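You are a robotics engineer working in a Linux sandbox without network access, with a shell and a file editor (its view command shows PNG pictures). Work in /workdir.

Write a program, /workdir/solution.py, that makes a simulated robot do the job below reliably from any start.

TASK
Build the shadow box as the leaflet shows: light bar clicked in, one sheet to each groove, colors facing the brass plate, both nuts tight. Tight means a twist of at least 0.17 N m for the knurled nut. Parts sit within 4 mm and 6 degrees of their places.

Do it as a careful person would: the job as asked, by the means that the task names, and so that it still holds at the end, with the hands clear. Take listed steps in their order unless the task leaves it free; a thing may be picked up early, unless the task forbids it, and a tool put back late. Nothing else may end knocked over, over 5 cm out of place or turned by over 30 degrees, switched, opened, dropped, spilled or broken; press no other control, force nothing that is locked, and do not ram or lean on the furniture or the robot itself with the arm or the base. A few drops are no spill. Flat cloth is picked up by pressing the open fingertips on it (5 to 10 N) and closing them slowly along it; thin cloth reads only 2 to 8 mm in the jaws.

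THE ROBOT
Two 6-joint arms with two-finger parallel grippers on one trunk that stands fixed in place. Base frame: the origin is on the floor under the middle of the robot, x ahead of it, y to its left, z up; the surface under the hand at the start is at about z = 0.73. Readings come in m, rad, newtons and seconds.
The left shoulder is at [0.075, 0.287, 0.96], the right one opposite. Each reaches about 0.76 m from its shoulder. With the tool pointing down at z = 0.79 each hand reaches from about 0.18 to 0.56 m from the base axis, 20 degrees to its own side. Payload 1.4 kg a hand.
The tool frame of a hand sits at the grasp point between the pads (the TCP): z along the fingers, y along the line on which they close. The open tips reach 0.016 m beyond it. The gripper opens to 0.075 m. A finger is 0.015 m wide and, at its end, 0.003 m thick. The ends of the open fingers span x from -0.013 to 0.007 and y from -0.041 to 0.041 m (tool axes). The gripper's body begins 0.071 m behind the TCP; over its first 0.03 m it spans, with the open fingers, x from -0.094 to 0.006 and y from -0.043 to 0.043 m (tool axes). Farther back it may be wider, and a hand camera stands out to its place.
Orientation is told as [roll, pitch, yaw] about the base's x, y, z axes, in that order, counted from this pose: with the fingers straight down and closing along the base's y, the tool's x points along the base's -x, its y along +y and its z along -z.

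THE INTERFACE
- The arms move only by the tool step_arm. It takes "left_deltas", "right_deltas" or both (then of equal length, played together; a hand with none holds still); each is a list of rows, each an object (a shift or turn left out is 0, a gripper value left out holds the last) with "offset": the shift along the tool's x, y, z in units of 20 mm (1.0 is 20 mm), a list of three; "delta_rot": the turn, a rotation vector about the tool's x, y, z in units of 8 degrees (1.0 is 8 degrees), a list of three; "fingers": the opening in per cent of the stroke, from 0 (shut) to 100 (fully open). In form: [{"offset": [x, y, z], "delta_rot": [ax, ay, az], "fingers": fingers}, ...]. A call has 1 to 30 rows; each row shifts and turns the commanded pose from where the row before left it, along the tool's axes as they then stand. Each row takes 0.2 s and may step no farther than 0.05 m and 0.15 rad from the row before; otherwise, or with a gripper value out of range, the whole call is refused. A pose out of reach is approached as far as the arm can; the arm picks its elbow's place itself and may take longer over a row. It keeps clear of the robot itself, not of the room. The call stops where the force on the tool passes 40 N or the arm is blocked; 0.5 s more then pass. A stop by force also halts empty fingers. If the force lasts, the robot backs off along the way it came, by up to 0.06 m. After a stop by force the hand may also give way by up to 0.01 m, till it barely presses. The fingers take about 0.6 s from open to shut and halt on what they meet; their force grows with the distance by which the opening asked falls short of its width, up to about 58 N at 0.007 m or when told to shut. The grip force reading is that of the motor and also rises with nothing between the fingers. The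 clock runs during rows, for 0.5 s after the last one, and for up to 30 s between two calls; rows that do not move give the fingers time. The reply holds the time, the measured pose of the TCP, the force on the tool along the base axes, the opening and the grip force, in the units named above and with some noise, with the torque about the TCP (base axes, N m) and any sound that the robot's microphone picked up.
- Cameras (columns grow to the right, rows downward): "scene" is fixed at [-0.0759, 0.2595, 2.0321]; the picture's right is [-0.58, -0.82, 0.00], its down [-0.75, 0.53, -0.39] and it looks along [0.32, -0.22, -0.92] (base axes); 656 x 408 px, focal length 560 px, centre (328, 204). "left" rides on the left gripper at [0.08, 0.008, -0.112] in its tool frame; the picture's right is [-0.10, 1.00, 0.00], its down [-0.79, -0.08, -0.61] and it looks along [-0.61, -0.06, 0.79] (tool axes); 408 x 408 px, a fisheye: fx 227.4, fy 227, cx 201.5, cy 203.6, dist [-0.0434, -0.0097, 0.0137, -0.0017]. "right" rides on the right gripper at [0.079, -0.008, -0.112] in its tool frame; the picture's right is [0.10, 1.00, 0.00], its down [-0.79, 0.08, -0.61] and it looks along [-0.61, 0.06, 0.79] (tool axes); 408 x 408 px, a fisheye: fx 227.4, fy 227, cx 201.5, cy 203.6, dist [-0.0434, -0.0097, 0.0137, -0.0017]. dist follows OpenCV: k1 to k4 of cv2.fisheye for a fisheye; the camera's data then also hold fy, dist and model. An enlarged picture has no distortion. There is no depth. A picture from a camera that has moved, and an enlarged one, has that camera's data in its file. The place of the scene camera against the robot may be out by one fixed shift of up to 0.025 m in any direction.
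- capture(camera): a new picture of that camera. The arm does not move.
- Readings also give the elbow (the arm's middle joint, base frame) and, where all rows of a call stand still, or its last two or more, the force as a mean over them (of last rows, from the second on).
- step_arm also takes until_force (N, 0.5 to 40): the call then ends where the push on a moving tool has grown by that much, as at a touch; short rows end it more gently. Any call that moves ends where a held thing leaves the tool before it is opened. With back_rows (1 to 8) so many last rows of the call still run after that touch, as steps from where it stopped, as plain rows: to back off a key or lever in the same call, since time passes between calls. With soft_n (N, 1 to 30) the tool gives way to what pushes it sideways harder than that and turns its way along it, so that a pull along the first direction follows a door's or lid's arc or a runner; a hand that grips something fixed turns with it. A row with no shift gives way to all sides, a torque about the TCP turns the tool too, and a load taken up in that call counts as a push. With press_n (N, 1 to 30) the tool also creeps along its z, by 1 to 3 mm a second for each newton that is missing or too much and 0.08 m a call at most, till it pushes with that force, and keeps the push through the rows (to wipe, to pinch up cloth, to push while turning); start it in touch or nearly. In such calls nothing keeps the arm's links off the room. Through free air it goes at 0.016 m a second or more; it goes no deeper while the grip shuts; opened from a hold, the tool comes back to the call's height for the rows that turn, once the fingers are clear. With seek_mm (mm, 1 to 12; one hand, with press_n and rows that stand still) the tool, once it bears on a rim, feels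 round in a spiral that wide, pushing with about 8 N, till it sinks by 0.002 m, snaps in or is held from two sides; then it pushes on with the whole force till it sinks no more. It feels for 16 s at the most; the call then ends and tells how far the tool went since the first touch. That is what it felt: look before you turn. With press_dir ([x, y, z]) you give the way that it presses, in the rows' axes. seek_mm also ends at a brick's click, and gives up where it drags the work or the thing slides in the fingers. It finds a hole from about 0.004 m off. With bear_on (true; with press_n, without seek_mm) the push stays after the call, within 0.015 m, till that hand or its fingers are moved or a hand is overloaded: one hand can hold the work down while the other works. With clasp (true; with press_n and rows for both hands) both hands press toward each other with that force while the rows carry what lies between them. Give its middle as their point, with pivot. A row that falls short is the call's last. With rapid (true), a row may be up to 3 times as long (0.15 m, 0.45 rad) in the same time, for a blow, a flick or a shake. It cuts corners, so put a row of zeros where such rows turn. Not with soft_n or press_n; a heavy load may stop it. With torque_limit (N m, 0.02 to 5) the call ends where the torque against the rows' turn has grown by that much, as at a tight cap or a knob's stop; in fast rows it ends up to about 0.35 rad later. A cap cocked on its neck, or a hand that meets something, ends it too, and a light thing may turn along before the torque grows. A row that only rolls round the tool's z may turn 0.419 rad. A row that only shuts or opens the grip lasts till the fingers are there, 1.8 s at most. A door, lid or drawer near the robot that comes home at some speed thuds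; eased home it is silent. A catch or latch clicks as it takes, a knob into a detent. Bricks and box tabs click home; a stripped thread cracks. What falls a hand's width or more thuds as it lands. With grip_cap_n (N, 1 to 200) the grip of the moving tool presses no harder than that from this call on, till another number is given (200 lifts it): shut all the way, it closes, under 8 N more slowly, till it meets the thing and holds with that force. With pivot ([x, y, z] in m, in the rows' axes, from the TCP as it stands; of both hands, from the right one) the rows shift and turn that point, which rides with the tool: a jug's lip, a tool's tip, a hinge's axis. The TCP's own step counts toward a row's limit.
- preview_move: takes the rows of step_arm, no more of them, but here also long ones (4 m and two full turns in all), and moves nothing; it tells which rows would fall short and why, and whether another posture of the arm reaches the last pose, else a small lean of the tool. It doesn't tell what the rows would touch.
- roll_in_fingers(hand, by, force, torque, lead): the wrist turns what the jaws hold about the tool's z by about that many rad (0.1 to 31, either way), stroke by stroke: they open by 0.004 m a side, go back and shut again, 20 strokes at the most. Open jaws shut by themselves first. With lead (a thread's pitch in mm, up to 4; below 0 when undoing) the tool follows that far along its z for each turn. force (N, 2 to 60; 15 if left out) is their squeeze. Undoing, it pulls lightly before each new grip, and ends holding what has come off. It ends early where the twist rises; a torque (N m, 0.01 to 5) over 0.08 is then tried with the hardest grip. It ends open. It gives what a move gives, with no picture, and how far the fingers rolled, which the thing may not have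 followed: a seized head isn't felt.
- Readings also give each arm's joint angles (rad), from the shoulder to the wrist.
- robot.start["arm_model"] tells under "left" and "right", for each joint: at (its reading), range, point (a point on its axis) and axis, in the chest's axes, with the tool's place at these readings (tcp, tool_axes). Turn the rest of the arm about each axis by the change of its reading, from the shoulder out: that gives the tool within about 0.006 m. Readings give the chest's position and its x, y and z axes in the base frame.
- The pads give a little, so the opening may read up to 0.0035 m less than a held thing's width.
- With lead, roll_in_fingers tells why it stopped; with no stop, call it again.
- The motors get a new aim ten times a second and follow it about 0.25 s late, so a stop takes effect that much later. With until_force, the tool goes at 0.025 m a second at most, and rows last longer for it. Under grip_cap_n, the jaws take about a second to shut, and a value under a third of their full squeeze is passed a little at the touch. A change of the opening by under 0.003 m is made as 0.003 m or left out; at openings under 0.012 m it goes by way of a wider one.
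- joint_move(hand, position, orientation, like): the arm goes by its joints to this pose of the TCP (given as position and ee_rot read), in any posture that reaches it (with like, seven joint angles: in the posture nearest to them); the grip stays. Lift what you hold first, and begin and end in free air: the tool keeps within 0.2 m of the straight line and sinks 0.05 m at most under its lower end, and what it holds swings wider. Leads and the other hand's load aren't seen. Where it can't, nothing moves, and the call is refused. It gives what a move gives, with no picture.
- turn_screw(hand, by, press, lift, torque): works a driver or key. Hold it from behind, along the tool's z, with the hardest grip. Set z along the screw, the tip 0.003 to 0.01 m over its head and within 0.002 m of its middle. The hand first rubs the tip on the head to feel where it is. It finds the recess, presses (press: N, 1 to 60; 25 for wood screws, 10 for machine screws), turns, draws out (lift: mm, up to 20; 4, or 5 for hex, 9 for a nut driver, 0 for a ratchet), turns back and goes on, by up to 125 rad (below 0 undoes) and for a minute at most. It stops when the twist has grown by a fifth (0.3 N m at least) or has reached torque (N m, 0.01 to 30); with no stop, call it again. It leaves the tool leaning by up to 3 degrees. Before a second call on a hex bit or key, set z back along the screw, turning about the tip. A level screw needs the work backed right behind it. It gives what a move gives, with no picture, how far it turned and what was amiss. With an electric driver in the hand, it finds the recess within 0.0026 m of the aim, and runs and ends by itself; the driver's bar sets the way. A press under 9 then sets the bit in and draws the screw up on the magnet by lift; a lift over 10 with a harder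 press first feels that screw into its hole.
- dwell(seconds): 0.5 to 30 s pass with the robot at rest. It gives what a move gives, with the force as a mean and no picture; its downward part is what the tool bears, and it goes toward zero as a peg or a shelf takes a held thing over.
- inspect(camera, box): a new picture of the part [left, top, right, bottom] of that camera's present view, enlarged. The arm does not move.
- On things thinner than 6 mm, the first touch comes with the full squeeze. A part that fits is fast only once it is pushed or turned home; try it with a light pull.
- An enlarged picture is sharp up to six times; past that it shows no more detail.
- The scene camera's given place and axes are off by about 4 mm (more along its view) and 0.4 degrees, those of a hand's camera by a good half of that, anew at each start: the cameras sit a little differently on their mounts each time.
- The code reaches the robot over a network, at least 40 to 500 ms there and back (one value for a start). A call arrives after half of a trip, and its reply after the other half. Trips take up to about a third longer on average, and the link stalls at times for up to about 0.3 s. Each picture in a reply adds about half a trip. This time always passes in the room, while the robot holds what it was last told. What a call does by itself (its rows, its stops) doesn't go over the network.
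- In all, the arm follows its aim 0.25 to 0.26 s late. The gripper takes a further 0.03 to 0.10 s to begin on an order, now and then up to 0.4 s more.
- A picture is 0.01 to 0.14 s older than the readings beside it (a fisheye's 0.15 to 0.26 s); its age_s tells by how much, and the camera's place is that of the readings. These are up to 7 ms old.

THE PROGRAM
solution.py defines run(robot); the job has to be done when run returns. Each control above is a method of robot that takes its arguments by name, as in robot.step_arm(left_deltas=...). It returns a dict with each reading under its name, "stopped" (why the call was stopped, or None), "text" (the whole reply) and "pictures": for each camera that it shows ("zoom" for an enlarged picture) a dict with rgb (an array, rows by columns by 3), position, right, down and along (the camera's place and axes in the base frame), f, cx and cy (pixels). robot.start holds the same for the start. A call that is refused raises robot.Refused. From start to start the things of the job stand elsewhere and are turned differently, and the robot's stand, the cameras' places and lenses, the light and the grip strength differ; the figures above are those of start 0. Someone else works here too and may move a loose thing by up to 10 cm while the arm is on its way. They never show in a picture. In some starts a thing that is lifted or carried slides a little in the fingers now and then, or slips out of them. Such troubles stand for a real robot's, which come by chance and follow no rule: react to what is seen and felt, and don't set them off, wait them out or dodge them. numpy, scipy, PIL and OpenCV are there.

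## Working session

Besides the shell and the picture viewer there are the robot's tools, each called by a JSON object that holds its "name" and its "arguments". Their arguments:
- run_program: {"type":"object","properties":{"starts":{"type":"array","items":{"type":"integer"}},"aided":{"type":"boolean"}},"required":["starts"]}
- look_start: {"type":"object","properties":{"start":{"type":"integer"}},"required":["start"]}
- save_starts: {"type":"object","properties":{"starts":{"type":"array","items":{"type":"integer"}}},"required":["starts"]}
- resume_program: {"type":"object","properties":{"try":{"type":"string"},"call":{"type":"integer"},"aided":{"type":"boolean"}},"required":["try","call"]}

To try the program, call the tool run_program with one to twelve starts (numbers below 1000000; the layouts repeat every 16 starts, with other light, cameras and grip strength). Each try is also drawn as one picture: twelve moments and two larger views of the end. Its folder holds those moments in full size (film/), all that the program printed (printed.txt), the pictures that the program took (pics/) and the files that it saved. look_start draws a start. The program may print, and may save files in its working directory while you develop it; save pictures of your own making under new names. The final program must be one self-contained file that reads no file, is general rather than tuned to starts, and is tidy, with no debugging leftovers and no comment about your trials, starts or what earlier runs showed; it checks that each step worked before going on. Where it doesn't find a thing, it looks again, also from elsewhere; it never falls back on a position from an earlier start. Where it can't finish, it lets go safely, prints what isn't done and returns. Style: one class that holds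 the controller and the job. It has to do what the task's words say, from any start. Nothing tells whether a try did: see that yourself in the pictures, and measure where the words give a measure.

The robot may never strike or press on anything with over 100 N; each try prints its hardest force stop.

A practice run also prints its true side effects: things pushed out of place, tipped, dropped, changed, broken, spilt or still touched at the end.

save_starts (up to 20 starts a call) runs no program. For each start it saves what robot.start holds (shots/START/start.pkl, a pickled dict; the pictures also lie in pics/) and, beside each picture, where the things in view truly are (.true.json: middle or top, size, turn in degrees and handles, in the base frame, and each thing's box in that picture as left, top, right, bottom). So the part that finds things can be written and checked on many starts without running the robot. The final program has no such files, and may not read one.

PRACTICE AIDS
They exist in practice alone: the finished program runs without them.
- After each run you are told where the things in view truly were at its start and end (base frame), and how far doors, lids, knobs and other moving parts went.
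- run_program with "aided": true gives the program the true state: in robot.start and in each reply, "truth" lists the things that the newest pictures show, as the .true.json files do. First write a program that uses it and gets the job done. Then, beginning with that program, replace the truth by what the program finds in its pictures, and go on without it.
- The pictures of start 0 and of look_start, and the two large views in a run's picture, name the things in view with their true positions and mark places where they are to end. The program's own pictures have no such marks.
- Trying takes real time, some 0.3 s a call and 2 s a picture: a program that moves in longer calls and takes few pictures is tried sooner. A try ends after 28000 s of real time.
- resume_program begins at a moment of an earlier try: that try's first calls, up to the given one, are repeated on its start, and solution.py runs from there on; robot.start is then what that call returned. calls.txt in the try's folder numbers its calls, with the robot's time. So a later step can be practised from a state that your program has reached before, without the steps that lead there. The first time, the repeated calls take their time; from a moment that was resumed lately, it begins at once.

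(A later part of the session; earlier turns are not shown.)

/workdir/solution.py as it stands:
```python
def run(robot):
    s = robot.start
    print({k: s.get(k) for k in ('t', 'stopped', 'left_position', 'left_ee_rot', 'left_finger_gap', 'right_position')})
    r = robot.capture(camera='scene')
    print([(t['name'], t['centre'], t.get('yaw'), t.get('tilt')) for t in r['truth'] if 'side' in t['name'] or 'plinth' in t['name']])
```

```bash
cd /workdir && ls src dev && wc -l src/*.py && cat dev/build.sh && diff -r src tmp/src_079 && echo same
```

```text
dev:
b_shapes_dims.py
build.sh
dbg.py
devjob.py
e1.py
e10.py
e11.py
e12.py
e13.py
e14.py
e15.py
e16.py
e17.py
e18.py
e19.py
e2.py
e20.py
e21.py
e22.py
e23.py
e24.py
e25.py
e26.py
e27.py
e28.py
e29.py
e3.py
e30.py
e4.py
e5.py
e6.py
e7.py
e8.py
e9.py
fit0.py
kin.py
lib0.py
off.py
t_berth.py
t_like.py
t_sides.py

src:
a_math.py
b_shapes.py
c_vision.py
d_filter.py
e_motion.py
f_plan.py
g_find.py
h_hold.py
i_seat.py
j_steps.py
k_main.py
   216 src/a_math.py
   190 src/b_shapes.py
   166 src/c_vision.py
   372 src/d_filter.py
   131 src/e_motion.py
   152 src/f_plan.py
   285 src/g_find.py
   274 src/h_hold.py
   126 src/i_seat.py
   221 src/j_steps.py
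    81 src/k_main.py
  2214 total
#!/bin/bash
# usage: dev/build.sh 'python line or file' [run_startN call] -> solution.py
cd /workdir; cat src/[a-y]_*.py | sed 's/evidence=-np.inf)/evidence=-np.inf, count=0, surprise=0.0)/; s/^\( *\)\(fit.evidence = .*\)/\1\2; fit.count, fit.surprise, fit.marks = len(misses), np.linalg.norm(white), marks/' | cat - dev/dbg.py dev/devjob.py > solution.py
if [ -f "$1" ]; then cat "$1" >> solution.py; else echo "$1" >> solution.py; fi
if [ -n "$2" ]; then python3 -c "
import base64,zlib,glob
f=glob.glob('runs/$2/ck_$3.pkl')[0]
print('CK=%r'%base64.b64encode(zlib.compress(open(f,'rb').read())).decode())" >> solution.py; fi
python3 -m py_compile solution.py && echo built
same
```

```bash
cd /workdir && cat src/h_hold.py
```

```text
    # ------------------------------------------------------------ taking hold

    def holds(self, hand, name):
        """Tells if the fingers' gap is the part's width; a fallen plate may be held aslant."""
        form = self.parts[name].form
        closing = self.where(hand)[:3, 1] @ self.where(name)[:3, :3]
        width = np.ptp(form.corners[:, 2]) if abs(closing[2]) > 0.9 else form.width
        slant = 8 * MM * (name in self.toppled - LOOSE.keys())
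        return max(width - 3.5 * MM, 0.6 * MM) < self.arms[hand].gap < width + slant + 2 * MM

    def take_hold(self, hand, name, grasp, gap, way=Z, start=0.035):
        """Brings the open fingers round a part, looking at it on the way, and shuts them."""
        way = self.where(name)[:3, :3] @ way
        strays = [(name, spread(k, k, k, 0.7 * k, 0.7 * k, 0.7 * k)) for k in (6, 10, 14)
                  if name in self.strayed | self.toppled]
        self.grip(hand, gap)
        self.travel(hand, frame(start * way) @ self.where(name) @ grasp)
        heights = [start, *np.arange(0.022, start, 0.03)[::-1], 0]
        for leg in zip(heights, heights[1:]):
            doubt = 4 if leg[1] else 1
            self.loosen(name, spread(doubt, doubt, doubt / 4, yaw=doubt / 2))
            if not self.look(hand, name, strays=strays):
                raise Setback(f"the {name} is not where it was", name)
            self.glide(hand, *[frame(height * way) @ self.where(name) @ grasp for height in leg],
                       pace=0.008)
        self.grip(hand, 0)
        if not self.holds(hand, name):
            self.grip(hand, gap)
            raise Setback(f"the fingers have missed the {name}", name)

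    def take_over(self, hand, name, grasp):
        """Enters a part as held: the pads have centred and squared it."""
        if self.parts[name].parent not in HANDS:
            self.parts[name].origin = self.where(name)
        askew = twist_of(inverse(self.where(hand)) @ self.where(name) @ grasp)
        self.put(name, nudge(askew * (1, 0, 1, 0, 1, 0)) @ inverse(grasp), spread(), hand)
        self.loosen(name, spread(1, 0.3, 1, 0.5, 1.5, 1))
        self.unlearn(hand, WEIGHT, 0.0, 1.0)
        self.relax(hand)

    def attach(self, name, parent, doubt):
        self.put(name, inverse(self.where(parent)) @ self.where(name), doubt, parent)

    def relax(self, hand):
        """Takes the strain out of an arm that has been held back."""
        self.play(hand, [self.arms[hand].joints])

    def rise(self, hand, height, least=0.025):
        """Goes up as far as the arm reaches, and takes a load out from under the robot's shelf."""
        outward = [SHELF_FRONT + 0.035 - self.outline(name)[:, 0].min() for name in self.load(hand)]
        poses = [spot(max([0, *outward]), 0, h) @ self.where(hand)
                 for h in np.arange(height, least, -0.01)]
        self.glide(hand, self.first_reached(hand, poses, 0.04))

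    def draw_out(self, hand, name, gap):
        """Sets a sheet upright and takes it off its rack, in which it binds while it leans."""
        pose = self.where(name)
        upright = spot(*pose[:3, 3], heading(pose)) @ inverse(self.parts[name].pose)
        self.glide(hand, upright, lifted(upright, 0.035), pace=6 * MM, free=False)
        if np.linalg.norm((self.where(hand) - lifted(upright, 0.035))[:3, 3]) > 10 * MM:
            self.glide(hand, upright, pace=4 * MM, free=False)
            self.attach(name, None, spread())
            self.grip(hand, gap)
            raise Setback(f"the {name} binds in its rack", name, self.parts[name].berths[0][1])

    def take(self, name, hand, plans, gap, height, makeshift=()):
        """Picks a part up, with the given hand if it may; returns the hand and the part's place.

        For either hand, plans lists the (cost, grasp, place) to choose from.
        """
        self.begin(name)
        if name in self.toppled:
            self.set_right(name, plans, gap, height, makeshift)
        part, here, plinth = self.parts[name], self.where(name), self.where("plinth")
        held = part.parent in HANDS
        hand = part.parent if held else hand if part.parent == "plinth" else self.nearer_hand(name)
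        self.park(OTHER[hand])
        plans = plans(hand)
        if held:
            plans = [(cost + 5 * np.linalg.norm(twist_of(part.pose @ grasp)[3:]),
                      inverse(part.pose), place) for cost, grasp, place in plans]
        starts = [] if held else [lifted(here, rise * MM) for rise in (0, 4, 35)]
        options = []
        for cost, grasp, place in plans:
            end = plinth @ place
            options.append((cost - 0.1 * here[:3, 0] @ end[:3, 0],
                            [pose @ grasp for pose in (*starts, end, lifted(end, height))]))
        _, grasp, place = plans[self.best_pose(hand, options, gap - 6 * MM, [name])[0]]
        if not held:
            self.take_hold(hand, name, grasp, gap)
            self.take_over(hand, name, grasp)
            if name in SHEETS:
                self.draw_out(hand, name, gap)
                self.rise(hand, height - 0.035, least=0)
            elif height:
                self.rise(hand, height)
        return hand, place

    # ------------------------------------------------------------ righting what has toppled

    def set_right(self, name, plans, gap, height, makeshift):
        """Gets a toppled part into a proper grasp, if need be by way of a makeshift one."""
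        self.park_both()
        plinth, proper = self.where("plinth"), {hand: [] for hand in HANDS}
        for hand in HANDS:
            for cost, grasp, place in plans(hand):
                option = cost, [lifted(plinth @ place, h) @ grasp for h in (0, height)]
                _, cost = self.best_pose(hand, [option], gap - 6 * MM, [name])
                proper[hand].append((cost, grasp))
        if self.parts[name].parent not in HANDS:
            opening = 18 * MM if name in SHEETS else max(gap + 4 * MM, 28 * MM)
            self.take_up(name, proper, makeshift, opening)
        if name in self.toppled:
            self.pass_on(name, proper, gap)

    def take_up(self, name, proper, makeshift, gap):
        """Picks a toppled part up with whichever hand and grasp get round it."""
        self.find_front(self.nearer_hand(name), name)
        self.park_both()
        here, choices = self.where(name), []
        jaws = TIP - 2 * MM * Z + np.outer(np.linspace(-0.5, 0.5, 7) * gap, Y)
        for hand in HANDS:
            plans = [(cost + abs(lean) / 20, grasp, grasp @ swivel(0.75 * TIP, X * lean * DEG))
                     for cost, grasp in proper[hand] + [(1.5, grasp) for grasp in makeshift]
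                     for lean in ([0] if name in LOOSE else range(-40, 41, 10))]
            pinched = self.taken(np.array([carry(here @ plan[2], jaws) for plan in plans]), name)
            options = [(cost + 10 * other.any(), [here @ pose, here @ pose @ spot(z=-0.035)])
                       for (cost, _, pose), other in zip(plans, pinched)]
            number, cost = self.best_pose(hand, options, gap - 4 * MM, [name])
            choices.append((cost, hand, *plans[number][1:]))
        cost, hand, grasp, pose = min(choices, key=lambda choice: choice[0])
        if cost > 20:
            raise Setback(f"the fingers do not get round the {name}", name)
        self.take_hold(hand, name, pose, gap, -pose[:3, 2])
        self.take_over(hand, name, grasp)
        if any(grasp is other for _, other in proper[hand]):
            self.toppled.remove(name)
        self.rise(hand, 0.1)

    def meet(self, giver, name, grasp):
        """Holds a part out so that the other hand has room to take it by a grasp."""
        taker, hold, options = OTHER[giver], self.parts[name].pose, []
        centre = carry(hold, self.parts[name].form.corners.mean(0))
        for axes in Rotation.random(7000, self.rng).as_matrix():
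            tool = frame((0.38, 0, 1.02), axes) @ frame(-centre)
            other = tool @ hold @ grasp
            inward = HANDS[giver] * (tool - other)[1, 2] + (tool + other)[2, 2]
            if inward < 0:
                postures = [self.joints_for(taker, other @ spot(z=z)) for z in (0, -0.075)]
                arms = (arm_points(giver, self.joints_for(giver, tool)),
                        *[arm_points(taker, joints) for joints in postures])
                wrists = np.vstack([links[-1] for links in arms[:2]])
                shortfalls = (0.17 - cdist(*arms[:2]).min(), 0.18 - wrists[:, 0].min(),
                              0.06 - outside(np.vstack(arms), *np.array(CHEST)).min())
                crowding = np.exp(max(shortfalls) / 0.015)
                options.append((inward / 2 + 3 * strain(postures) + crowding,
                                [tool, tool @ spot(z=-0.04)]))
        self.park(taker)
        self.travel(giver, options[self.best_pose(giver, options)[0]][1][0])

    def pass_on(self, name, proper, gap):
        """Hands a part over to the other hand, which takes it by one of its proper grasps."""
        def hindrance(option):
            poses = [part.pose @ option[1] @ spot(z=z) for z in (0, -0.04, -0.075)]
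            room = min(room_between(*hands, pose) for pose in poses)
            eye = carry(poses[-1], self.arms[taker].mount[:3, 3])
            hidden = screened(hands[0], carry(part.pose, part.form.skin), eye).mean()
            return option[0] + np.exp(1 - room / (5 * MM)) + 3 * hidden

        part = self.parts[name]
        giver, taker = part.parent, OTHER[part.parent]
        hands = self.things()[giver], hand_shape(round(gap / MM))
        grasp = min(proper[taker], key=hindrance)[1]
        self.meet(giver, name, grasp)
        self.take_hold(taker, name, grasp, gap, start=0.075)
        self.take_over(taker, name, grasp)
        self.toppled.remove(name)
        self.grip(giver, self.arms[giver].gap + 0.014)
        self.glide(giver, self.where(giver) @ spot(z=-0.04))
        self.park_both()

    # ------------------------------------------------------------ sliding things over the table

    def haul(self, hand, poses):
        """Moves against friction in short legs, each led by the level force that the last took."""
        arm, last = self.arms[hand], self.where(hand)
        for pose in [*poses, poses[-1]]:
            count = int(np.linalg.norm((pose - last)[:3, 3]) / 0.022) + 1
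            for k in range(count):
                give = (screws(hand, arm.joints) / STIFFNESS).T
                load = np.linalg.lstsq(give, arm.wish - arm.joints, rcond=1e-3)[0]
                lead = (give @ (load * (1, 1, 0, 1, 1, 1))).clip(-0.15, 0.15)
                goal = self.joints_for(hand, lifted(between(last, pose, (k + 1) / count), MM))
                self.play(hand, np.linspace(arm.wish, goal + 0.8 * lead, 4)[1:], free=False)
            last = pose

    def drag(self, hand, name, grasp, poses):
        """Pinches a wall of a thing and slides the thing through these poses."""
        gap = self.parts[name].form.width + 5.5 * MM
        self.take_hold(hand, name, grasp, gap)
        self.attach(name, hand, spread(1, 1, 1, 1, 1, 1))
        try:
            self.haul(hand, [pose @ grasp for pose in poses])
        finally:
            pose = self.where(name)
            self.put(name, spot(*pose[:2, 3], TABLE, heading(pose)), spread(5, 5, yaw=4))
            self.relax(hand)
            self.grip(hand, gap)
        self.rise(hand, 0.035)
        if not self.look(hand, name):
            raise Setback(f"the {name} has not come along", name)

    def face_plinth(self):
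        """Turns the plinth's brass plate to the robot, where both hands reach all of it."""
        x, y, _ = self.middle
        goal = spot(max(0.28, x - 0.135), y - np.clip(y, -0.02, 0.02), TABLE, -np.pi / 2)
        for _ in range(5):
            self.find_plinth()
            pose = self.where("plinth")
            angle = wrap(heading(goal) - heading(pose))
            if abs(angle) < 6 * DEG and np.linalg.norm((pose - goal)[:3, 3]) < 0.015:
                return
            ways, plans = [], []
            for side, midway, share in product(both(1), (0.33, 0.36, 0.39, 0.42), (1, 0.5)):
                grasp = pinch((-20 * side, 50.8, 20.7), np.pi / 2 * (1 - side))
                poses = [spot(max(midway, x - 0.12), y, TABLE, heading(pose) + share * angle * k)
                         for k in np.linspace(0, 1, 9)] + [goal] * (share == 1)
                ways.append((1 - share + abs(midway - pose[0, 3]), grasp, poses))
            starts = [lifted(pose, 0.025), pose]
            options = [(cost, [lifted(stage @ grasp, 0.01) for stage in starts + poses])
                       for cost, grasp, poses in ways]
            for hand in HANDS:
                number, cost = self.best_pose(hand, options, 0.028, ["plinth"])
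                plans.append((cost, hand, *ways[number][1:]))
            _, hand, grasp, poses = min(plans, key=lambda plan: plan[0])
            self.park(OTHER[hand])
            self.drag(hand, "plinth", grasp, poses)
        raise Setback("the plinth does not turn", "plinth")

    def slide_tray(self, hand, distance):
        """Slides a hand's tray away from the robot by its rim, or toward it."""
        def cost(grasp):
            pushing = (start @ grasp - start)[0, 3] * distance < 0
            rooms = [room_between(self.parts[other].form, hand_shape(9),
                                  inverse(self.parts[other].pose) @ grasp)
                     for other in self.load(name) if other in SHEETS]
            return abs(grasp[0, 3]) * 10 + 0.3 * pushing + 1e4 * (min(rooms, default=1) < 2 * MM)

        name = TRAYS[hand]
        self.begin(name, hand)
        start = self.where(name)
        goal = spot(distance) @ start
        grasps = [pinch((x, y, 5.5), yaw) for x in (0, -30, 30, -56, 56, -90, 90)
                  for y in both(158.1) for yaw in (0, np.pi)]
        poses = [lifted(start, 0.035), start, between(start, goal, 0.5), goal]
        options = [(cost(grasp), [pose @ grasp for pose in poses]) for grasp in grasps]
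        grasp = grasps[self.best_pose(hand, options, 9 * MM, [name])[0]]
        try:
            self.drag(hand, name, grasp, [goal])
        finally:
            self.slid[hand] += (self.where(name) - start)[0, 3]

    def fetch_tray(self, hand, nearest):
        """Brings a tray to where its hand reaches the racks."""
        x = self.where(TRAYS[hand])[0, 3]
        if not nearest - 0.012 < x < 0.425:
            self.slide_tray(hand, np.clip(x, nearest, 0.41) - x)

    def return_trays(self):
        for hand in HANDS:
            while abs(self.slid[hand]) > 0.03:
                self.slide_tray(hand, -self.slid[hand])
        self.park_both()
```

```bash
cd /workdir && cat src/d_filter.py
```

```text
# ---------------------------------------------------------------- the job

# An arm's errors: joint zeros, sag per N m, its base, its camera's mount, and what is left.
ZERO, SAG, BASE, MOUNT, REST = (slice(6 * k, 6 * k + 6) for k in range(5))
REST_SPREAD = np.repeat([0.7 * MM, 0.2 * DEG], 3)
ARM_SPREAD = np.r_[np.array([1, 1, 1, 2.5, 2.5, 2.5]) * DEG,
                   np.array([0.01, 0.1, 0.15, 0.6, 0.6, 0.01]) * DEG,
                   np.repeat([5 * MM, 0.6 * DEG], 3),
                   np.repeat([2 * MM, 0.25 * DEG], 3),
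                   REST_SPREAD]
ARM_STRAY = ARM_SPREAD * np.repeat([0.1, 0.1, 0.1, 0, 2], 6)
# What makes an arm lag its aim, in the order of lag_terms.
OFFSET, WEIGHT = slice(6, 12), slice(14, 15)
LAG_SPREAD = np.r_[np.full(6, 0.3), np.repeat([1.5 * MM, 0.25 * DEG], 3), 0.04, 0.04, 0.5]
LAG_DRIFT = np.r_[np.full(6, 0.02), np.repeat([0.5 * MM, 0.1 * DEG], 3), 0.005, 0.005, 0.02]
# The shares of a shape's edges that a picture has to show: to follow it, and to find it anew.
FOUND, LIKELY, SURE, CLEAR = 0.48, 0.56, 0.7, 0.75
# A nut's pitch, the twist that makes it tight, what the joints add to that, and the push on it.
PITCH, TIGHT, WRIST_FRICTION, BEARING = 1 * MM, 0.17, 0.16, 10
AIM_SCATTER = np.repeat([0.5 * MM, 0.13 * DEG], 3)


def spread(x=0.05, y=0.05, z=0.05, roll=0.02, pitch=0.02, yaw=0.02):
    """Standard deviations of a pose, from millimetres and degrees."""
    return np.array([x * MM, y * MM, z * MM, roll * DEG, pitch * DEG, yaw * DEG])


class Setback(Exception):
    """A step has not worked; lost names the parts that may not be where they are thought to be."""

    def __init__(self, message, *lost):
        super().__init__(message)
        self.lost = lost


class ShadowBoxJob:
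    def __init__(self, robot):
        self.robot = robot
        self.rng = np.random.default_rng(0)
        self.parts = {}
        self.furniture = list(FURNITURE)
        self.slid, self.clicked = dict.fromkeys(HANDS, 0.0), False
        self.arms = {hand: SimpleNamespace(index=30 * k, errors=np.zeros(30), joints=None)
                     for k, hand in enumerate(HANDS)}
        self.covariance = np.diag(np.tile(ARM_SPREAD, 2) ** 2)
        self.note(robot.start)
        self.lenses = {hand: robot.start["pictures"][hand] for hand in HANDS}
        for hand, arm in self.arms.items():
            arm.mount = inverse(arm.read) @ self.given_camera(self.lenses[hand])
            self.stand(arm)
            arm.lag, arm.trust = np.r_[np.ones(6), np.zeros(9)], np.diag(LAG_SPREAD ** 2)
        self.list_parts()

    # ------------------------------------------------------------ the model of the scene

    def list_parts(self):
        """Enters all parts, with the place where the search for each is to begin."""
        self.put("plinth", spot(0.38, 0, TABLE), spread(), form=PLINTH)
        for hand, form, racks in zip(HANDS, (PAPER_TRAY, WOOD_TRAY), (PAPER_RACKS, WOOD_RACKS)):
            beside = spot(0.39, 0.3 * HANDS[hand], TABLE, -np.pi / 2)
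            self.put(TRAYS[hand], beside, spread(), form=form)
            for name, rack in zip(RACKED[hand], racks):
                self.put(name, spot(*np.array(rack) * MM, TRAY_FLOOR),
                         spread(2, 0.5, 0.2, 2.5, 0.1, 0.5), TRAYS[hand], SHEET)
        for hand, rack in zip(HANDS, SIDE_RACKS):
            self.put(hand + " side", spot(*np.array(rack) * MM, TRAY_FLOOR),
                     spread(1, 3, 0.2, 0.2, 1.5, 1), "paper tray", SIDE)
        for part in self.parts.values():
            if part.parent:
                part.berths.append((part.pose, part.parent))
        for name, form in LOOSE.items():
            self.put(name, spot(z=TRAY_FLOOR), spread(), "wood tray", form)
        self.missing, self.strayed, self.toppled = {*BASES, *LOOSE}, set(), set()

    def note(self, reply):
        """Takes in the readings; the farther an arm has gone, the less its last sight holds."""
        self.reply = reply
        self.clicked |= "heard: snap" in reply["text"]
        for hand, arm in self.arms.items():
            angles = Rotation.from_euler("xyz", reply[hand + "_ee_rot"]).as_matrix()
            arm.read = frame(reply[hand + "_position"], angles @ DOWN)
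            arm.gap = reply[hand + "_finger_gap"]
            arm.force = np.array(reply[hand + "_force"])
            joints = solve(hand, arm.read)
            if arm.joints is not None:
                self.fade(arm, np.exp(-0.01 - np.linalg.norm(joints - arm.joints) / 0.8))
            arm.joints = joints

    def fade(self, arm, kept):
        rest = np.arange(30)[REST] + arm.index
        arm.errors[REST] *= kept
        self.covariance[rest] *= kept
        self.covariance[:, rest] *= kept
        self.covariance[rest, rest] += REST_SPREAD ** 2 * (1 - kept ** 2)

    @staticmethod
    def given_camera(picture):
        axes = np.array([picture["right"], picture["down"], picture["along"]]).T
        return frame(picture["position"], Rotation.from_matrix(axes).as_matrix())

    def put(self, name, pose, doubt, parent=None, form=None):
        """Enters a part anew, at a pose in its parent's frame: a part, a hand or the room."""
        if name not in self.parts:
            self.parts[name] = SimpleNamespace(index=len(self.covariance), form=form, origin=None,
                                               berths=[])
            self.covariance = np.pad(self.covariance, (0, 6))
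        part = self.parts[name]
        part.pose, part.parent = pose, parent
        own = np.arange(6) + part.index
        self.covariance[own] = self.covariance[:, own] = 0
        self.loosen(name, doubt)

    def loosen(self, name, doubt):
        """Adds doubt to a part's pose, in its own axes set level or, if held, in the tool's."""
        part, up = self.parts[name], self.where(name)[2, :3]
        level = spin(unit(np.cross(Z, up)) * np.arccos(up[2].clip(-1, 1)))
        modes = adjoint(inverse(part.pose) if part.parent in HANDS else level) * doubt
        own = slice(part.index, part.index + 6)
        self.covariance[own, own] += modes @ modes.T

    def true_tool(self, hand, joints):
        """Where the tool truly is at these readings, and how that follows from the errors."""
        arm, base = self.arms[hand], frame(shoulder(hand))
        torques = gravity_torques(*chain(hand, joints))
        points, axes, tool = chain(hand, joints + arm.errors[ZERO] + arm.errors[SAG] * torques)
        tool = base @ nudge(arm.errors[BASE]) @ inverse(base) @ tool @ nudge(arm.errors[REST])
        slopes = np.zeros((6, len(self.covariance)))
        own = slopes[:, arm.index:arm.index + 30]
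        own[:, ZERO] = np.c_[np.cross(points, axes), axes].T
        own[:, SAG] = own[:, ZERO] * torques
        own[:, BASE], own[:, REST] = adjoint(base), adjoint(tool)
        return tool, slopes

    def locate(self, name):
        """Pose of a part or a tool in the room, with its slopes along the filter's state."""
        if name is None:
            return np.eye(4), np.zeros((6, len(self.covariance)))
        if name in self.arms:
            return self.true_tool(name, self.arms[name].joints)
        part = self.parts[name]
        pose, slopes = self.locate(part.parent)
        pose = pose @ part.pose
        slopes[:, part.index:part.index + 6] = adjoint(pose)
        return pose, slopes

    def where(self, name):
        return self.locate(name)[0]

    def camera(self, hand):
        arm = self.arms[hand]
        pose, slopes = self.locate(hand)
        pose = pose @ arm.mount @ nudge(arm.errors[MOUNT])
        slopes[:, arm.index:arm.index + 30][:, MOUNT] = adjoint(pose)
        return pose, slopes

    def state(self):
        return ({hand: arm.errors.copy() for hand, arm in self.arms.items()},
                {name: part.pose for name, part in self.parts.items()})

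    def set_state(self, state, change):
        for hand, arm in self.arms.items():
            arm.errors = state[0][hand] + change[arm.index:arm.index + 30]
        for name, part in self.parts.items():
            part.pose = state[1][name] @ nudge(change[part.index:part.index + 6])

    # ------------------------------------------------------------ seeing

    def photo(self, hand, points=None, margin=8):
        """A picture from a hand, enlarged about these points if any are given."""
        if points is None:
            picture = self.robot.capture(camera=hand)["pictures"][hand]
        else:
            lens = self.lenses[hand]
            pixels = project(lens, carry(inverse(self.camera(hand)[0]), points))
            size = np.array(lens["rgb"].shape[1::-1])
            pixels = pixels.clip(0.08 * size, 0.92 * size)
            middle = (pixels.min(0) + pixels.max(0)) / 2
            half = np.maximum(np.ptp(pixels, axis=0) / 2 + margin, 30)
            box = np.clip([middle - half, middle + half], 0.04 * size, 0.96 * size).astype(int)
            picture = self.robot.inspect(camera=hand, box=box.ravel().tolist())["pictures"]["zoom"]
        return self.develop(hand, picture)

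    def develop(self, hand, picture):
        smooth = cv2.GaussianBlur(picture["rgb"].astype(np.float32), (0, 0), 0.6)
        grain = np.median(np.linalg.norm(smooth[:, 1:] - smooth[:, :-1], axis=2))
        return dict(picture, hand=hand, smooth=smooth, grain=0.5 * grain + 0.3)

    def in_sight(self, points, eye, gone=None):
        """Which points no part and no hand hides."""
        seen = np.ones(len(points), bool)
        for name, form in self.things().items():
            if name != gone:
                back = inverse(self.where(name))
                seen[seen] = ~screened(form, carry(back, points[seen]), carry(back, eye))
        return seen

    def colours_at(self, picture, name, spots):
        """The colours of those spots on a part that a picture shows."""
        camera, points = self.camera(picture["hand"])[0], carry(self.where(name), spots)
        pixels = project(picture, carry(inverse(camera), points))
        shown = self.in_sight(points, camera[:3, 3]) & in_picture(picture, pixels)
        return pick(picture["smooth"], pixels[None])[0, shown]

    def marks_on(self, picture, names):
        """Points along the parts' edges, and how surely the picture should show each."""
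        camera = self.camera(picture["hand"])[0]
        found = []
        for number, name in enumerate(names):
            pose, edges = self.where(name), self.things()[name].edges
            to_camera = inverse(camera) @ pose
            rays = unit(inverse(to_camera)[:3, 3] - edges[:, :3])
            facing = np.c_[(edges[:, 6:9] * rays).sum(1), (edges[:, 9:12] * rays).sum(1)]
            outline = facing.prod(1) < 0
            shown = outline | (facing.min(1) > 0) & (edges[:, 12] == 0)
            ends = project(picture, carry(to_camera, edges[:, :6].reshape(-1, 2, 3)))
            lengths = np.linalg.norm(ends[:, 1] - ends[:, 0], axis=1)
            counts = np.round(np.minimum(lengths / 5, 150) + 0.15).astype(int) * shown
            which = np.repeat(np.arange(len(edges)), counts)
            rank = np.arange(len(which)) - (np.cumsum(counts) - counts)[which]
            share = (rank + 0.5) / counts[which]
            edges, course = edges[which], edges[which, 3:6] - edges[which, :3]
            own = edges[:, :3] + share[:, None] * course
            found.append(np.c_[carry(pose, own), own, unit(course), edges[:, 6:9] + edges[:, 9:12],
                               edges[:, 13] * outline[which], np.full(len(own), number)])
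        table = np.vstack(found)
        ahead = carry(inverse(camera), table[:, :3])
        table = table[in_picture(picture, project(picture, ahead)) & (ahead[:, 2] > 0.01)]
        table = table[self.in_sight(table[:, :3], camera[:3, 3])]
        return SimpleNamespace(own=table[:, 3:6], course=table[:, 6:9], outward=table[:, 9:12],
                               tone=table[:, 12], part=table[:, 13].astype(int), names=names,
                               due=1 - 0.65 * screened(TRUNK, table[:, :3], camera[:3, 3]))

    def lay(self, picture, marks):
        """Lays the marks over the picture; slopes tells how the state shifts them crosswise."""
        camera, camera_slopes = self.camera(picture["hand"])
        count = len(marks.own)
        marks.pixels, marks.normals = np.zeros((2, count, 2))
        marks.tones, marks.scales = np.zeros((2, count))
        marks.slopes = np.zeros((count, len(self.covariance)))
        for number, name in enumerate(marks.names):
            mine = marks.part == number
            pose, slopes = self.locate(name)
            points = carry(pose, marks.own[mine])
            pixels = project(picture, carry(inverse(camera), points))
            flow = np.stack([project(picture, carry(inverse(camera), points + 1e-5 * axis)) - pixels
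                             for axis in np.eye(3)], axis=2) / 1e-5
            normals = unit(np.einsum("nij,nj->ni", flow, marks.course[mine] @ pose[:3, :3].T))
            normals = normals[:, ::-1] * (-1, 1)
            pull = np.einsum("ni,nij->nj", normals, flow)
            outward = (pull * (marks.outward[mine] @ pose[:3, :3].T)).sum(1)
            marks.pixels[mine], marks.normals[mine] = pixels, normals
            marks.tones[mine] = marks.tone[mine] * np.sign(outward)
            marks.scales[mine] = np.linalg.norm(pull, axis=1)
            marks.slopes[mine] = np.c_[pull, np.cross(points, pull)] @ (slopes - camera_slopes)

    def shows_face(self, hand, name):
        """Tells if a part is a sheet that has strayed and that a camera sees from a broad side."""
        eye = carry(inverse(self.where(name)), self.camera(hand)[0][:3, 3])
        return name in self.strayed & SHEETS.keys() and abs(unit(eye)[1]) > 0.35

    def match(self, picture, names):
        """Fits the named parts to a picture and returns the fit, without taking it over."""
        start, change = self.state(), np.zeros(len(self.covariance))
        values, vectors = np.linalg.eigh(self.covariance)
        root = vectors * np.sqrt(values.clip(0))
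        fit = SimpleNamespace(start=start, change=change, covariance=self.covariance, quality=0.0,
                              pose=self.where(names[0]), first=0.0, likeness=0.0, evidence=-np.inf)
        marks = self.marks_on(picture, names)
        if len(marks.own) < 30:
            return fit
        self.lay(picture, marks)
        modes = marks.slopes @ root
        reach = int(min(3 * np.sqrt((modes ** 2).sum(1).max()) + 4, 90))
        _, sizes, ways = np.linalg.svd(modes, full_matrices=False)
        ways = ways[sizes > 0.5 * np.sqrt(len(modes))][:8]
        white = np.zeros(len(root))
        if len(ways):
            few = slice(None, None, len(modes) // 500 + 1)
            strength = edge_profiles(picture, marks, reach)[0]
            if len(names) == 1 and self.shows_face(picture["hand"], names[0]):
                strength *= sheet_borders(picture, marks, reach, SHEETS[names[0]])
            white = likeliest_shift(strength[few], modes[few] @ ways.T, self.rng) @ ways
        for number, slack in enumerate((3.0, 2.0, 1.5, 1.0, 1.0)):
            self.set_state(start, root @ white)
            if number in (0, 2):
                marks = self.marks_on(picture, names)
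            if len(marks.own) < 30:
                self.set_state(start, change)
                return fit
            self.lay(picture, marks)
            noise = np.hypot(0.35, 0.12 * MM * marks.scales)
            profiles = edge_profiles(picture, marks, 7)
            offsets, strength = nearest_edges(*profiles, 3 * slack * noise[:, None])
            modes, step = marks.slopes @ root, np.zeros(len(root))
            for _ in range(3):
                misses = (offsets - modes @ step) / (slack * noise)
                weights = strength / (1 + misses ** 2 / 2) ** 2 / (2.5 * noise) ** 2
                information = np.eye(len(root)) + modes.T @ (modes * weights[:, None])
                step = np.linalg.solve(information, modes.T @ (weights * offsets) - white)
            white = white + step
        misses = (offsets - modes @ step) / noise
        marks.hits = np.minimum(2 * strength, 1) * np.exp(-misses ** 2 / 4.5)
        fit.change, fit.covariance = root @ white, root @ np.linalg.solve(information, root.T)
        fit.first = shown_share(marks, marks.part == 0, 2, 4)
        fit.quality = min(shown_share(marks, marks.part >= 0), fit.first,
                          shown_share(marks, marks.part > 0, 10, 10) + 0.1)
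        fit.likeness = min(fit.quality, all_round(marks))
        form = self.things()[names[0]]
        if names[0] in self.strayed and form.colour == WALNUT:
            wood = likeness(self.colours_at(picture, names[0], form.skin), WALNUT)
            fit.likeness = min(fit.likeness, 0.4 + wood.sum() / (len(wood) + 1))
        fit.evidence = (marks.hits - 0.4 * marks.due).sum()
        fit.pose = self.where(names[0])
        self.set_state(start, change)
        return fit

    def adopt(self, fit):
        self.set_state(fit.start, fit.change)
        self.covariance = (fit.covariance + fit.covariance.T) / 2

    def match_astray(self, picture, names, strays=(), pose=None):
        """Like match, but for an arm and parts that are farther off, or from another pose."""
        state, covariance = self.state(), self.covariance.copy()
        own = np.arange(30) + self.arms[picture["hand"]].index
        self.covariance[own, own] += ARM_STRAY ** 2
        for name, doubt in strays:
            self.loosen(name, doubt)
        if pose is not None:
            self.parts[names[0]].pose = pose
        fit = self.match(picture, names)
        self.set_state(state, 0 * fit.change)
        self.covariance = covariance
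        return fit

    def see(self, picture, *names, strays=()):
        """Updates the model if the parts are in a picture; strays tell how they may be off.

        A load may also have swung in the fingers, and the bar may be a lamp off, as they repeat.
        """
        def or_better(*guess):
            fit = self.match_astray(picture, names, *guess)
            return fit if fit.quality > best.quality + 0.05 else best

        best, part = self.match(picture, names), self.parts.get(names[0])
        for stray in [[]] + [[stray] for stray in strays]:
            if best.quality < CLEAR:
                best = or_better(stray)
        for swing, way in product((7, 14, 21, 28), both(DEG)):
            if strays and part.parent in HANDS and best.first < SURE:
                best = or_better(strays[:1], swivel(TIP, Y * swing * way) @ part.pose)
        for hop in both(LAMP_PITCH):
            if names[0] == "light bar":
                best = or_better([], part.pose @ spot(hop))
        if best.quality >= FOUND:
            self.adopt(best)
        return best.quality >= FOUND

    def outline(self, name, margin=0.0):
        corners = carry(self.where(name), self.parts[name].form.corners)
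        return np.vstack(corners + margin * COMPASS[:, None])

    def look(self, hand, *names, about=None, strays=()):
        """Takes an enlarged picture of parts and tells if they were found in it."""
        picture = self.photo(hand, self.outline(names[0], 0.015) if about is None else about)
        return self.see(picture, *names, strays=strays)

    def sight_fingers(self, hand):
        """The fingertips show how the camera sits on its mount."""
        self.grip(hand, 0.03)
        tips = carry(self.where(hand), [(0, -0.025, 0.016), (0, 0.025, -0.02)])
        self.look(hand, hand, about=tips)
```

```bash
cd /workdir && cat src/e_motion.py src/f_plan.py
```

```text
    # ------------------------------------------------------------ moving

    def joints_for(self, hand, pose):
        """The readings at which the tool truly stands at this pose."""
        errors, base = self.arms[hand].errors, frame(shoulder(hand))
        plain = base @ inverse(base @ nudge(errors[BASE])) @ pose @ inverse(nudge(errors[REST]))
        joints = solve(hand, plain) - errors[ZERO]
        return joints - errors[SAG] * gravity_torques(*chain(hand, joints))

    def posture(self, hand, pose):
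        """Like joints_for; at the wrist's limit the tool leans about its tips or load's foot."""
        feet = [self.parts[name].pose[:3, 3] for name in self.load(hand)]
        pivot = carry(pose, [*feet, TIP][0])
        axis = unit(np.cross(pose[:3, 3] - shoulder(hand), Z))
        for lean in np.arange(0, 10, 0.2) * DEG:
            joints = self.joints_for(hand, swivel(pivot, axis * lean) @ pose)
            if joints[3] < JOINT_HIGH[3] - 0.035:
                break
        if joint_room(joints) < -0.1:
            raise Setback(f"the {hand} arm does not reach there")
        return joints

    def reaches(self, hand, pose, room):
        return joint_room(self.joints_for(hand, pose)) > room

    def first_reached(self, hand, poses, room):
        return next((pose for pose in poses if self.reaches(hand, pose, room)), poses[-1])

    def rows_to(self, hand, aim):
        arm = self.arms[hand]
        step = twist_of(inverse(arm.aim) @ aim)
        count = int(max(np.linalg.norm(step[:3]) / 0.049, np.linalg.norm(step[3:]) / 0.148)) + 1
        arm.aim = aim
        return [{"offset": list(turn(-step[3:] * k / count) @ step[:3] / count / 0.02),
                 "delta_rot": list(step[3:] / count / (8 * DEG))} for k in range(count)]

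    def play(self, hand, path, free=True, push=0 * Z, **limits):
        """Passes through joint readings, one a row, leading the soft joints by what they lag."""
        arm, rows = self.arms[hand], []
        start = arm.joints
        pushes = np.linspace(arm.push, push, min(len(path), 3) + 1)[1:]
        if free:
            arm.wish, arm.way = start, np.zeros(6)
        for count, joints in enumerate([*path, path[-1]]):
            arm.way, arm.wish = (arm.way + (joints - arm.wish) / 0.002).clip(-1, 1), joints
            arm.push = pushes[min(count, len(pushes) - 1)]
            give = screws(hand, joints)[:3].T @ arm.push / STIFFNESS
            aim = joints + lag_terms(hand, joints, arm.way, arm.anchor) @ arm.lag + give
            aim = aim.clip(JOINT_LOW - 0.05, JOINT_HIGH - 0.005)
            rows += self.rows_to(hand, chain(hand, aim)[2])
        for k in range(0, len(rows), 30):
            self.note(self.robot.step_arm(**{hand + "_deltas": rows[k:k + 30]}, **limits))
            if self.reply["stopped"] or "out of reach" in self.reply["text"]:
                self.lose_aim(hand)
                reason = self.reply["stopped"] or "out of reach"
                raise Setback(f"the {hand} arm has stopped: {reason}")
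        if free:
            if np.linalg.norm((chain(hand, arm.wish)[2] - arm.read)[:3, 3]) > 12 * MM:
                if np.linalg.norm(arm.force) > 8:
                    raise Setback(f"something holds the {hand} arm back")
                arm.trust += np.diag(LAG_SPREAD ** 2)
            self.learn_lag(hand, np.linalg.norm(arm.joints - start))

    def lose_aim(self, hand):
        """The robot has cut a move short, and aims the arm at about where it stands."""
        arm = self.arms[hand]
        self.stand(arm)
        self.unlearn(hand, OFFSET, 0.0, LAG_SPREAD[OFFSET] * np.repeat([2, 4], 3))
        if not self.reply["stopped"]:
            lag = lag_terms(hand, arm.joints, arm.way, arm.anchor) @ arm.lag
            arm.aim = chain(hand, arm.joints + lag)[2]

    @staticmethod
    def stand(arm):
        arm.aim, arm.anchor, arm.wish = arm.read, arm.read[:3, 3], arm.joints
        arm.way, arm.push = np.zeros(6), np.zeros(3)

    def unlearn(self, hand, terms, value, doubt):
        arm, terms = self.arms[hand], np.arange(len(LAG_SPREAD))[terms]
        arm.lag[terms] = value
        arm.trust[terms] = arm.trust[:, terms] = 0
        arm.trust[terms, terms] = doubt ** 2

    def learn_lag(self, hand, way_gone):
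        """Each joint that has just slid shows how far it lags."""
        arm = self.arms[hand]
        moved = np.eye(len(arm.lag))
        moved[OFFSET, OFFSET] = adjoint(frame(arm.anchor - arm.read[:3, 3]))
        arm.lag, arm.trust = moved @ arm.lag, moved @ arm.trust @ moved.T
        arm.anchor = arm.read[:3, 3]
        slid = abs(arm.way) == 1
        terms = lag_terms(hand, arm.joints, arm.way, arm.anchor)[slid]
        surprise = (solve(hand, arm.aim) - arm.joints)[slid] - terms @ arm.lag
        scatter = terms[:, OFFSET] * AIM_SCATTER
        arm.trust += np.diag(LAG_DRIFT ** 2) * (0.2 + min(way_gone / 0.3, 2))
        noise = scatter @ scatter.T + np.eye(slid.sum()) * 0.0012 ** 2
        expected = terms @ arm.trust @ terms.T + noise
        expected *= max(1, surprise @ np.linalg.solve(expected, surprise) / 15)
        gain = np.linalg.solve(expected, terms @ arm.trust).T
        arm.lag += gain @ surprise
        arm.trust -= gain @ terms @ arm.trust

    def glide(self, hand, *poses, pace=0.012, free=True, **options):
        """Moves the tool along straight lines; in contact it goes on from its last aim."""
        arm, path = self.arms[hand], []
        last = self.true_tool(hand, arm.joints if free else arm.wish)[0]
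        for pose in poses:
            step = twist_of(inverse(last) @ pose)
            length = max(np.linalg.norm(step[:3]), 0.25 * np.linalg.norm(step[3:]), 1e-6)
            shares = np.linspace(0, 1, int(length / pace) + 2)[1:]
            if free and pose is poses[-1]:
                easing = 1 - np.array([6, 3, 1.2, 0.3]) * MM / length
                shares = np.union1d(shares, easing[easing > 1 - shares[0]])
            path += [self.posture(hand, between(last, pose, share)) for share in shares]
            last = pose
        self.play(hand, path, free, **options)

    def swing(self, hand, *postures, pace=0.1):
        """Moves by the joints, starting and ending each leg gently."""
        path = [self.arms[hand].joints]
        for goal in postures:
            count = int(np.linalg.norm(goal - path[-1]) / pace) + 3
            speeds = np.minimum(np.minimum(np.arange(count) + 1, count - np.arange(count)), 3)
            path += list(path[-1] + np.outer(np.cumsum(speeds) / speeds.sum(), goal - path[-1]))
        self.play(hand, path[1:])

    def grip(self, hand, gap, **options):
        rows = [{"fingers": float(np.clip(gap / 0.075 * 100, 0, 100))}]
        self.note(self.robot.step_arm(**{hand + "_deltas": rows}, **options))
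        return self.arms[hand].gap

    # ------------------------------------------------------------ keeping clear

    def things(self):
        """The shapes of both hands and of all parts."""
        forms = {hand: hand_shape(round(arm.gap / MM)) for hand, arm in self.arms.items()}
        forms.update({name: part.form for name, part in self.parts.items()
                      if not self.missing & {name, part.parent}})
        return forms

    def load(self, bearer):
        """The parts that a hand or a part is known to bear."""
        return [name for name, part in self.parts.items()
                if part.parent == bearer and name not in self.missing]

    def gauge(self, hand, gap=None, ignore=(), laden=True):
        """A function that tells how much room the arm has, beyond its doubt, at some readings."""
        other, load = OTHER[hand], self.load(hand)
        links = arm_points(other, self.arms[other].joints)
        fixed = [*self.furniture, *zip(links - GIRTH[:, None], links + GIRTH[:, None])]
        if self.missing & set(BASES):
            fixed.append([(0, -2, 0), (2, 2, TABLE + 0.18)])
        world = [(np.eye(4), np.array(fixed))]
        for name, form in self.things().items():
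            if name not in (hand, *load, *ignore):
                growth = np.array([[-0.02], [0.02]]) * (name == other)
                world.append((inverse(self.where(name)), form.boxes + growth))
        body = [hand_shape(round((self.arms[hand].gap if gap is None else gap) / MM)).skin]
        body += [carry(self.parts[name].pose, self.parts[name].form.skin) for name in load if laden]
        body = np.vstack(body)
        margins = np.r_[0.5 * MM + 0.04 * np.linalg.norm(body - TIP, axis=1), GIRTH]

        def clearance(joints):
            tool = self.true_tool(hand, joints)[0]
            points = np.vstack([carry(tool, body), arm_points(hand, joints)])
            upper_arm = np.linspace(shoulder(hand) - 0.04 * Z, chain(hand, joints)[0][2], 6)
            least = min(0.03, cdist(points[:len(body):5], upper_arm).min() - 0.063)
            for back, boxes in world:
                own = carry(back, points)
                near = outside(own, boxes[:, 0].min(0), boxes[:, 1].max(0)) < margins + least
                if near.any():
                    gaps = outside(own[near, None], boxes[:, 0], boxes[:, 1]).min(1)
                    least = min(least, (gaps - margins[near]).min())
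            return least
        return clearance

    def best_pose(self, hand, options, gap=None, ignore=(), spare=0.0):
        """Of options (cost, poses to be reached), the number of the one with the most room."""
        clearance = self.gauge(hand, gap, ignore, laden=False)
        postures = [[self.joints_for(hand, pose) for pose in poses] for _, poses in options]
        costs = [cost + strain(joints) for (cost, _), joints in zip(options, postures)]
        best, least = None, np.inf
        for number in np.argsort(costs):
            cost = costs[number]
            for joints in postures[number]:
                if cost < least:
                    cost += np.exp((spare - clearance(joints)) / (2 * MM))
            if cost < least:
                best, least = number, cost
        return best, least

    def route(self, hand, goal):
        """Postures that lead to the goal through free air, from a lazily checked road map."""
        start, clearance = self.arms[hand].joints, self.gauge(hand)
        ends = [(chain(hand, joints)[2], clearance(joints)) for joints in (start, goal)]

        def free(joints):
            tool = chain(hand, joints)[2]
            needs = [room + 0.15 * np.linalg.norm(tool[:3, 3] - pose[:3, 3]) for pose, room in ends]
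            return clearance(joints) > min(12 * MM, *needs) - 1.5 * MM

        nodes, checked = [start, goal], {}
        for count in (0, 20, 60, 200):
            for share in self.rng.uniform(-0.4, 1.4, count).clip(0, 1):
                pose = chain(hand, start + share * (goal - start))[2]
                pose[:3, 3] += Z * self.rng.uniform(0, 0.16)
                pose[:3, 3] += self.rng.normal(size=3) * self.rng.uniform(0, 0.08)
                joints = solve(hand, pose).clip(JOINT_LOW + 0.05, JOINT_HIGH - 0.05)
                if free(joints):
                    nodes.append(joints)
            lengths = np.linalg.norm(np.array(nodes)[:, None] - nodes, axis=2) + 0.05
            for _ in range(3 * count + 1):
                for (a, b), passable in checked.items():
                    lengths[a, b] *= passable
                before = dijkstra(lengths, indices=1, return_predecessors=True)[1]
                if before[0] < 0:
                    break
                way = [0]
                while way[-1] != 1:
                    way.append(before[way[-1]])
                for a, b in zip(way, way[1:]):
                    if (a, b) not in checked:
                        steps = np.linspace(nodes[a], nodes[b], int(lengths[a, b] / 0.035) + 2)
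                        checked[a, b] = checked[b, a] = all(map(free, self.rng.permutation(steps)))
                    if not checked[a, b]:
                        break
                else:
                    return [nodes[k] for k in way[1:]]
        raise Setback(f"the {hand} arm finds no free way")

    def come_clear(self, hand):
        """Draws a hand that is in among things straight up, as far as it needs and reaches."""
        clearance, start = self.gauge(hand), self.where(hand)
        for height in np.arange(0, 0.16, 0.01):
            joints = self.posture(hand, lifted(start, height))
            if clearance(joints) > 0 or joint_room(joints) < 0.03:
                break
        if height > 0:
            self.glide(hand, lifted(start, height))

    def travel(self, hand, pose):
        goal = self.posture(hand, pose).clip(JOINT_LOW + 0.02, JOINT_HIGH - 0.02)
        if self.gauge(hand)(goal) < -0.02:
            raise Setback(f"something is in the {hand} arm's way")
        if abs(goal - self.arms[hand].joints).max() > 0.03:
            self.come_clear(hand)
            self.swing(hand, *self.route(hand, goal))

    def park(self, hand):
        side = HANDS[hand]
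        self.travel(hand, frame((0.21, 0.44 * side, 1.02), pointing(40 * DEG * side, 10 * DEG)))

    def stand_back(self, hand):
        with suppress(Setback):
            self.park(hand)

    def park_both(self):
        for hand in HANDS:
            self.park(hand)

    def watch(self, hand, points, yaws):
        """Sets a free hand's camera to see some points, facing one of these ways if it can."""
        arm, options = self.arms[hand], []
        self.grip(hand, 0.075)
        tilts, distances = (0, 15, 30, 45), (0.23, 0.29, 0.36)
        for (rank, yaw), tilt, distance in product(enumerate(yaws), tilts, distances):
            target = arm.mount[:3, 3] + distance * turn(-Y * 22 * DEG) @ Z
            pose = frame(points.mean(0), pointing(yaw * DEG, tilt * DEG)) @ frame(-target)
            if self.reaches(hand, pose, 0):
                eye = carry(pose, arm.mount[:3, 3])
                hidden = np.mean(screened(TRUNK, points, eye) | ~self.in_sight(points, eye, hand))
                options.append((5 * hidden + 0.1 * rank + 4 * distance - tilt / 100, [pose]))
        for _ in range(min(4, len(options))):
            number, cost = self.best_pose(hand, options, spare=0.012)
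            if cost > 8:
                break
            pose = options.pop(number)[1][0]
            with suppress(Setback):
                self.travel(hand, pose)
            if np.linalg.norm(twist_of(inverse(self.where(hand)) @ pose)) < 0.12:
                return True
        return False
```

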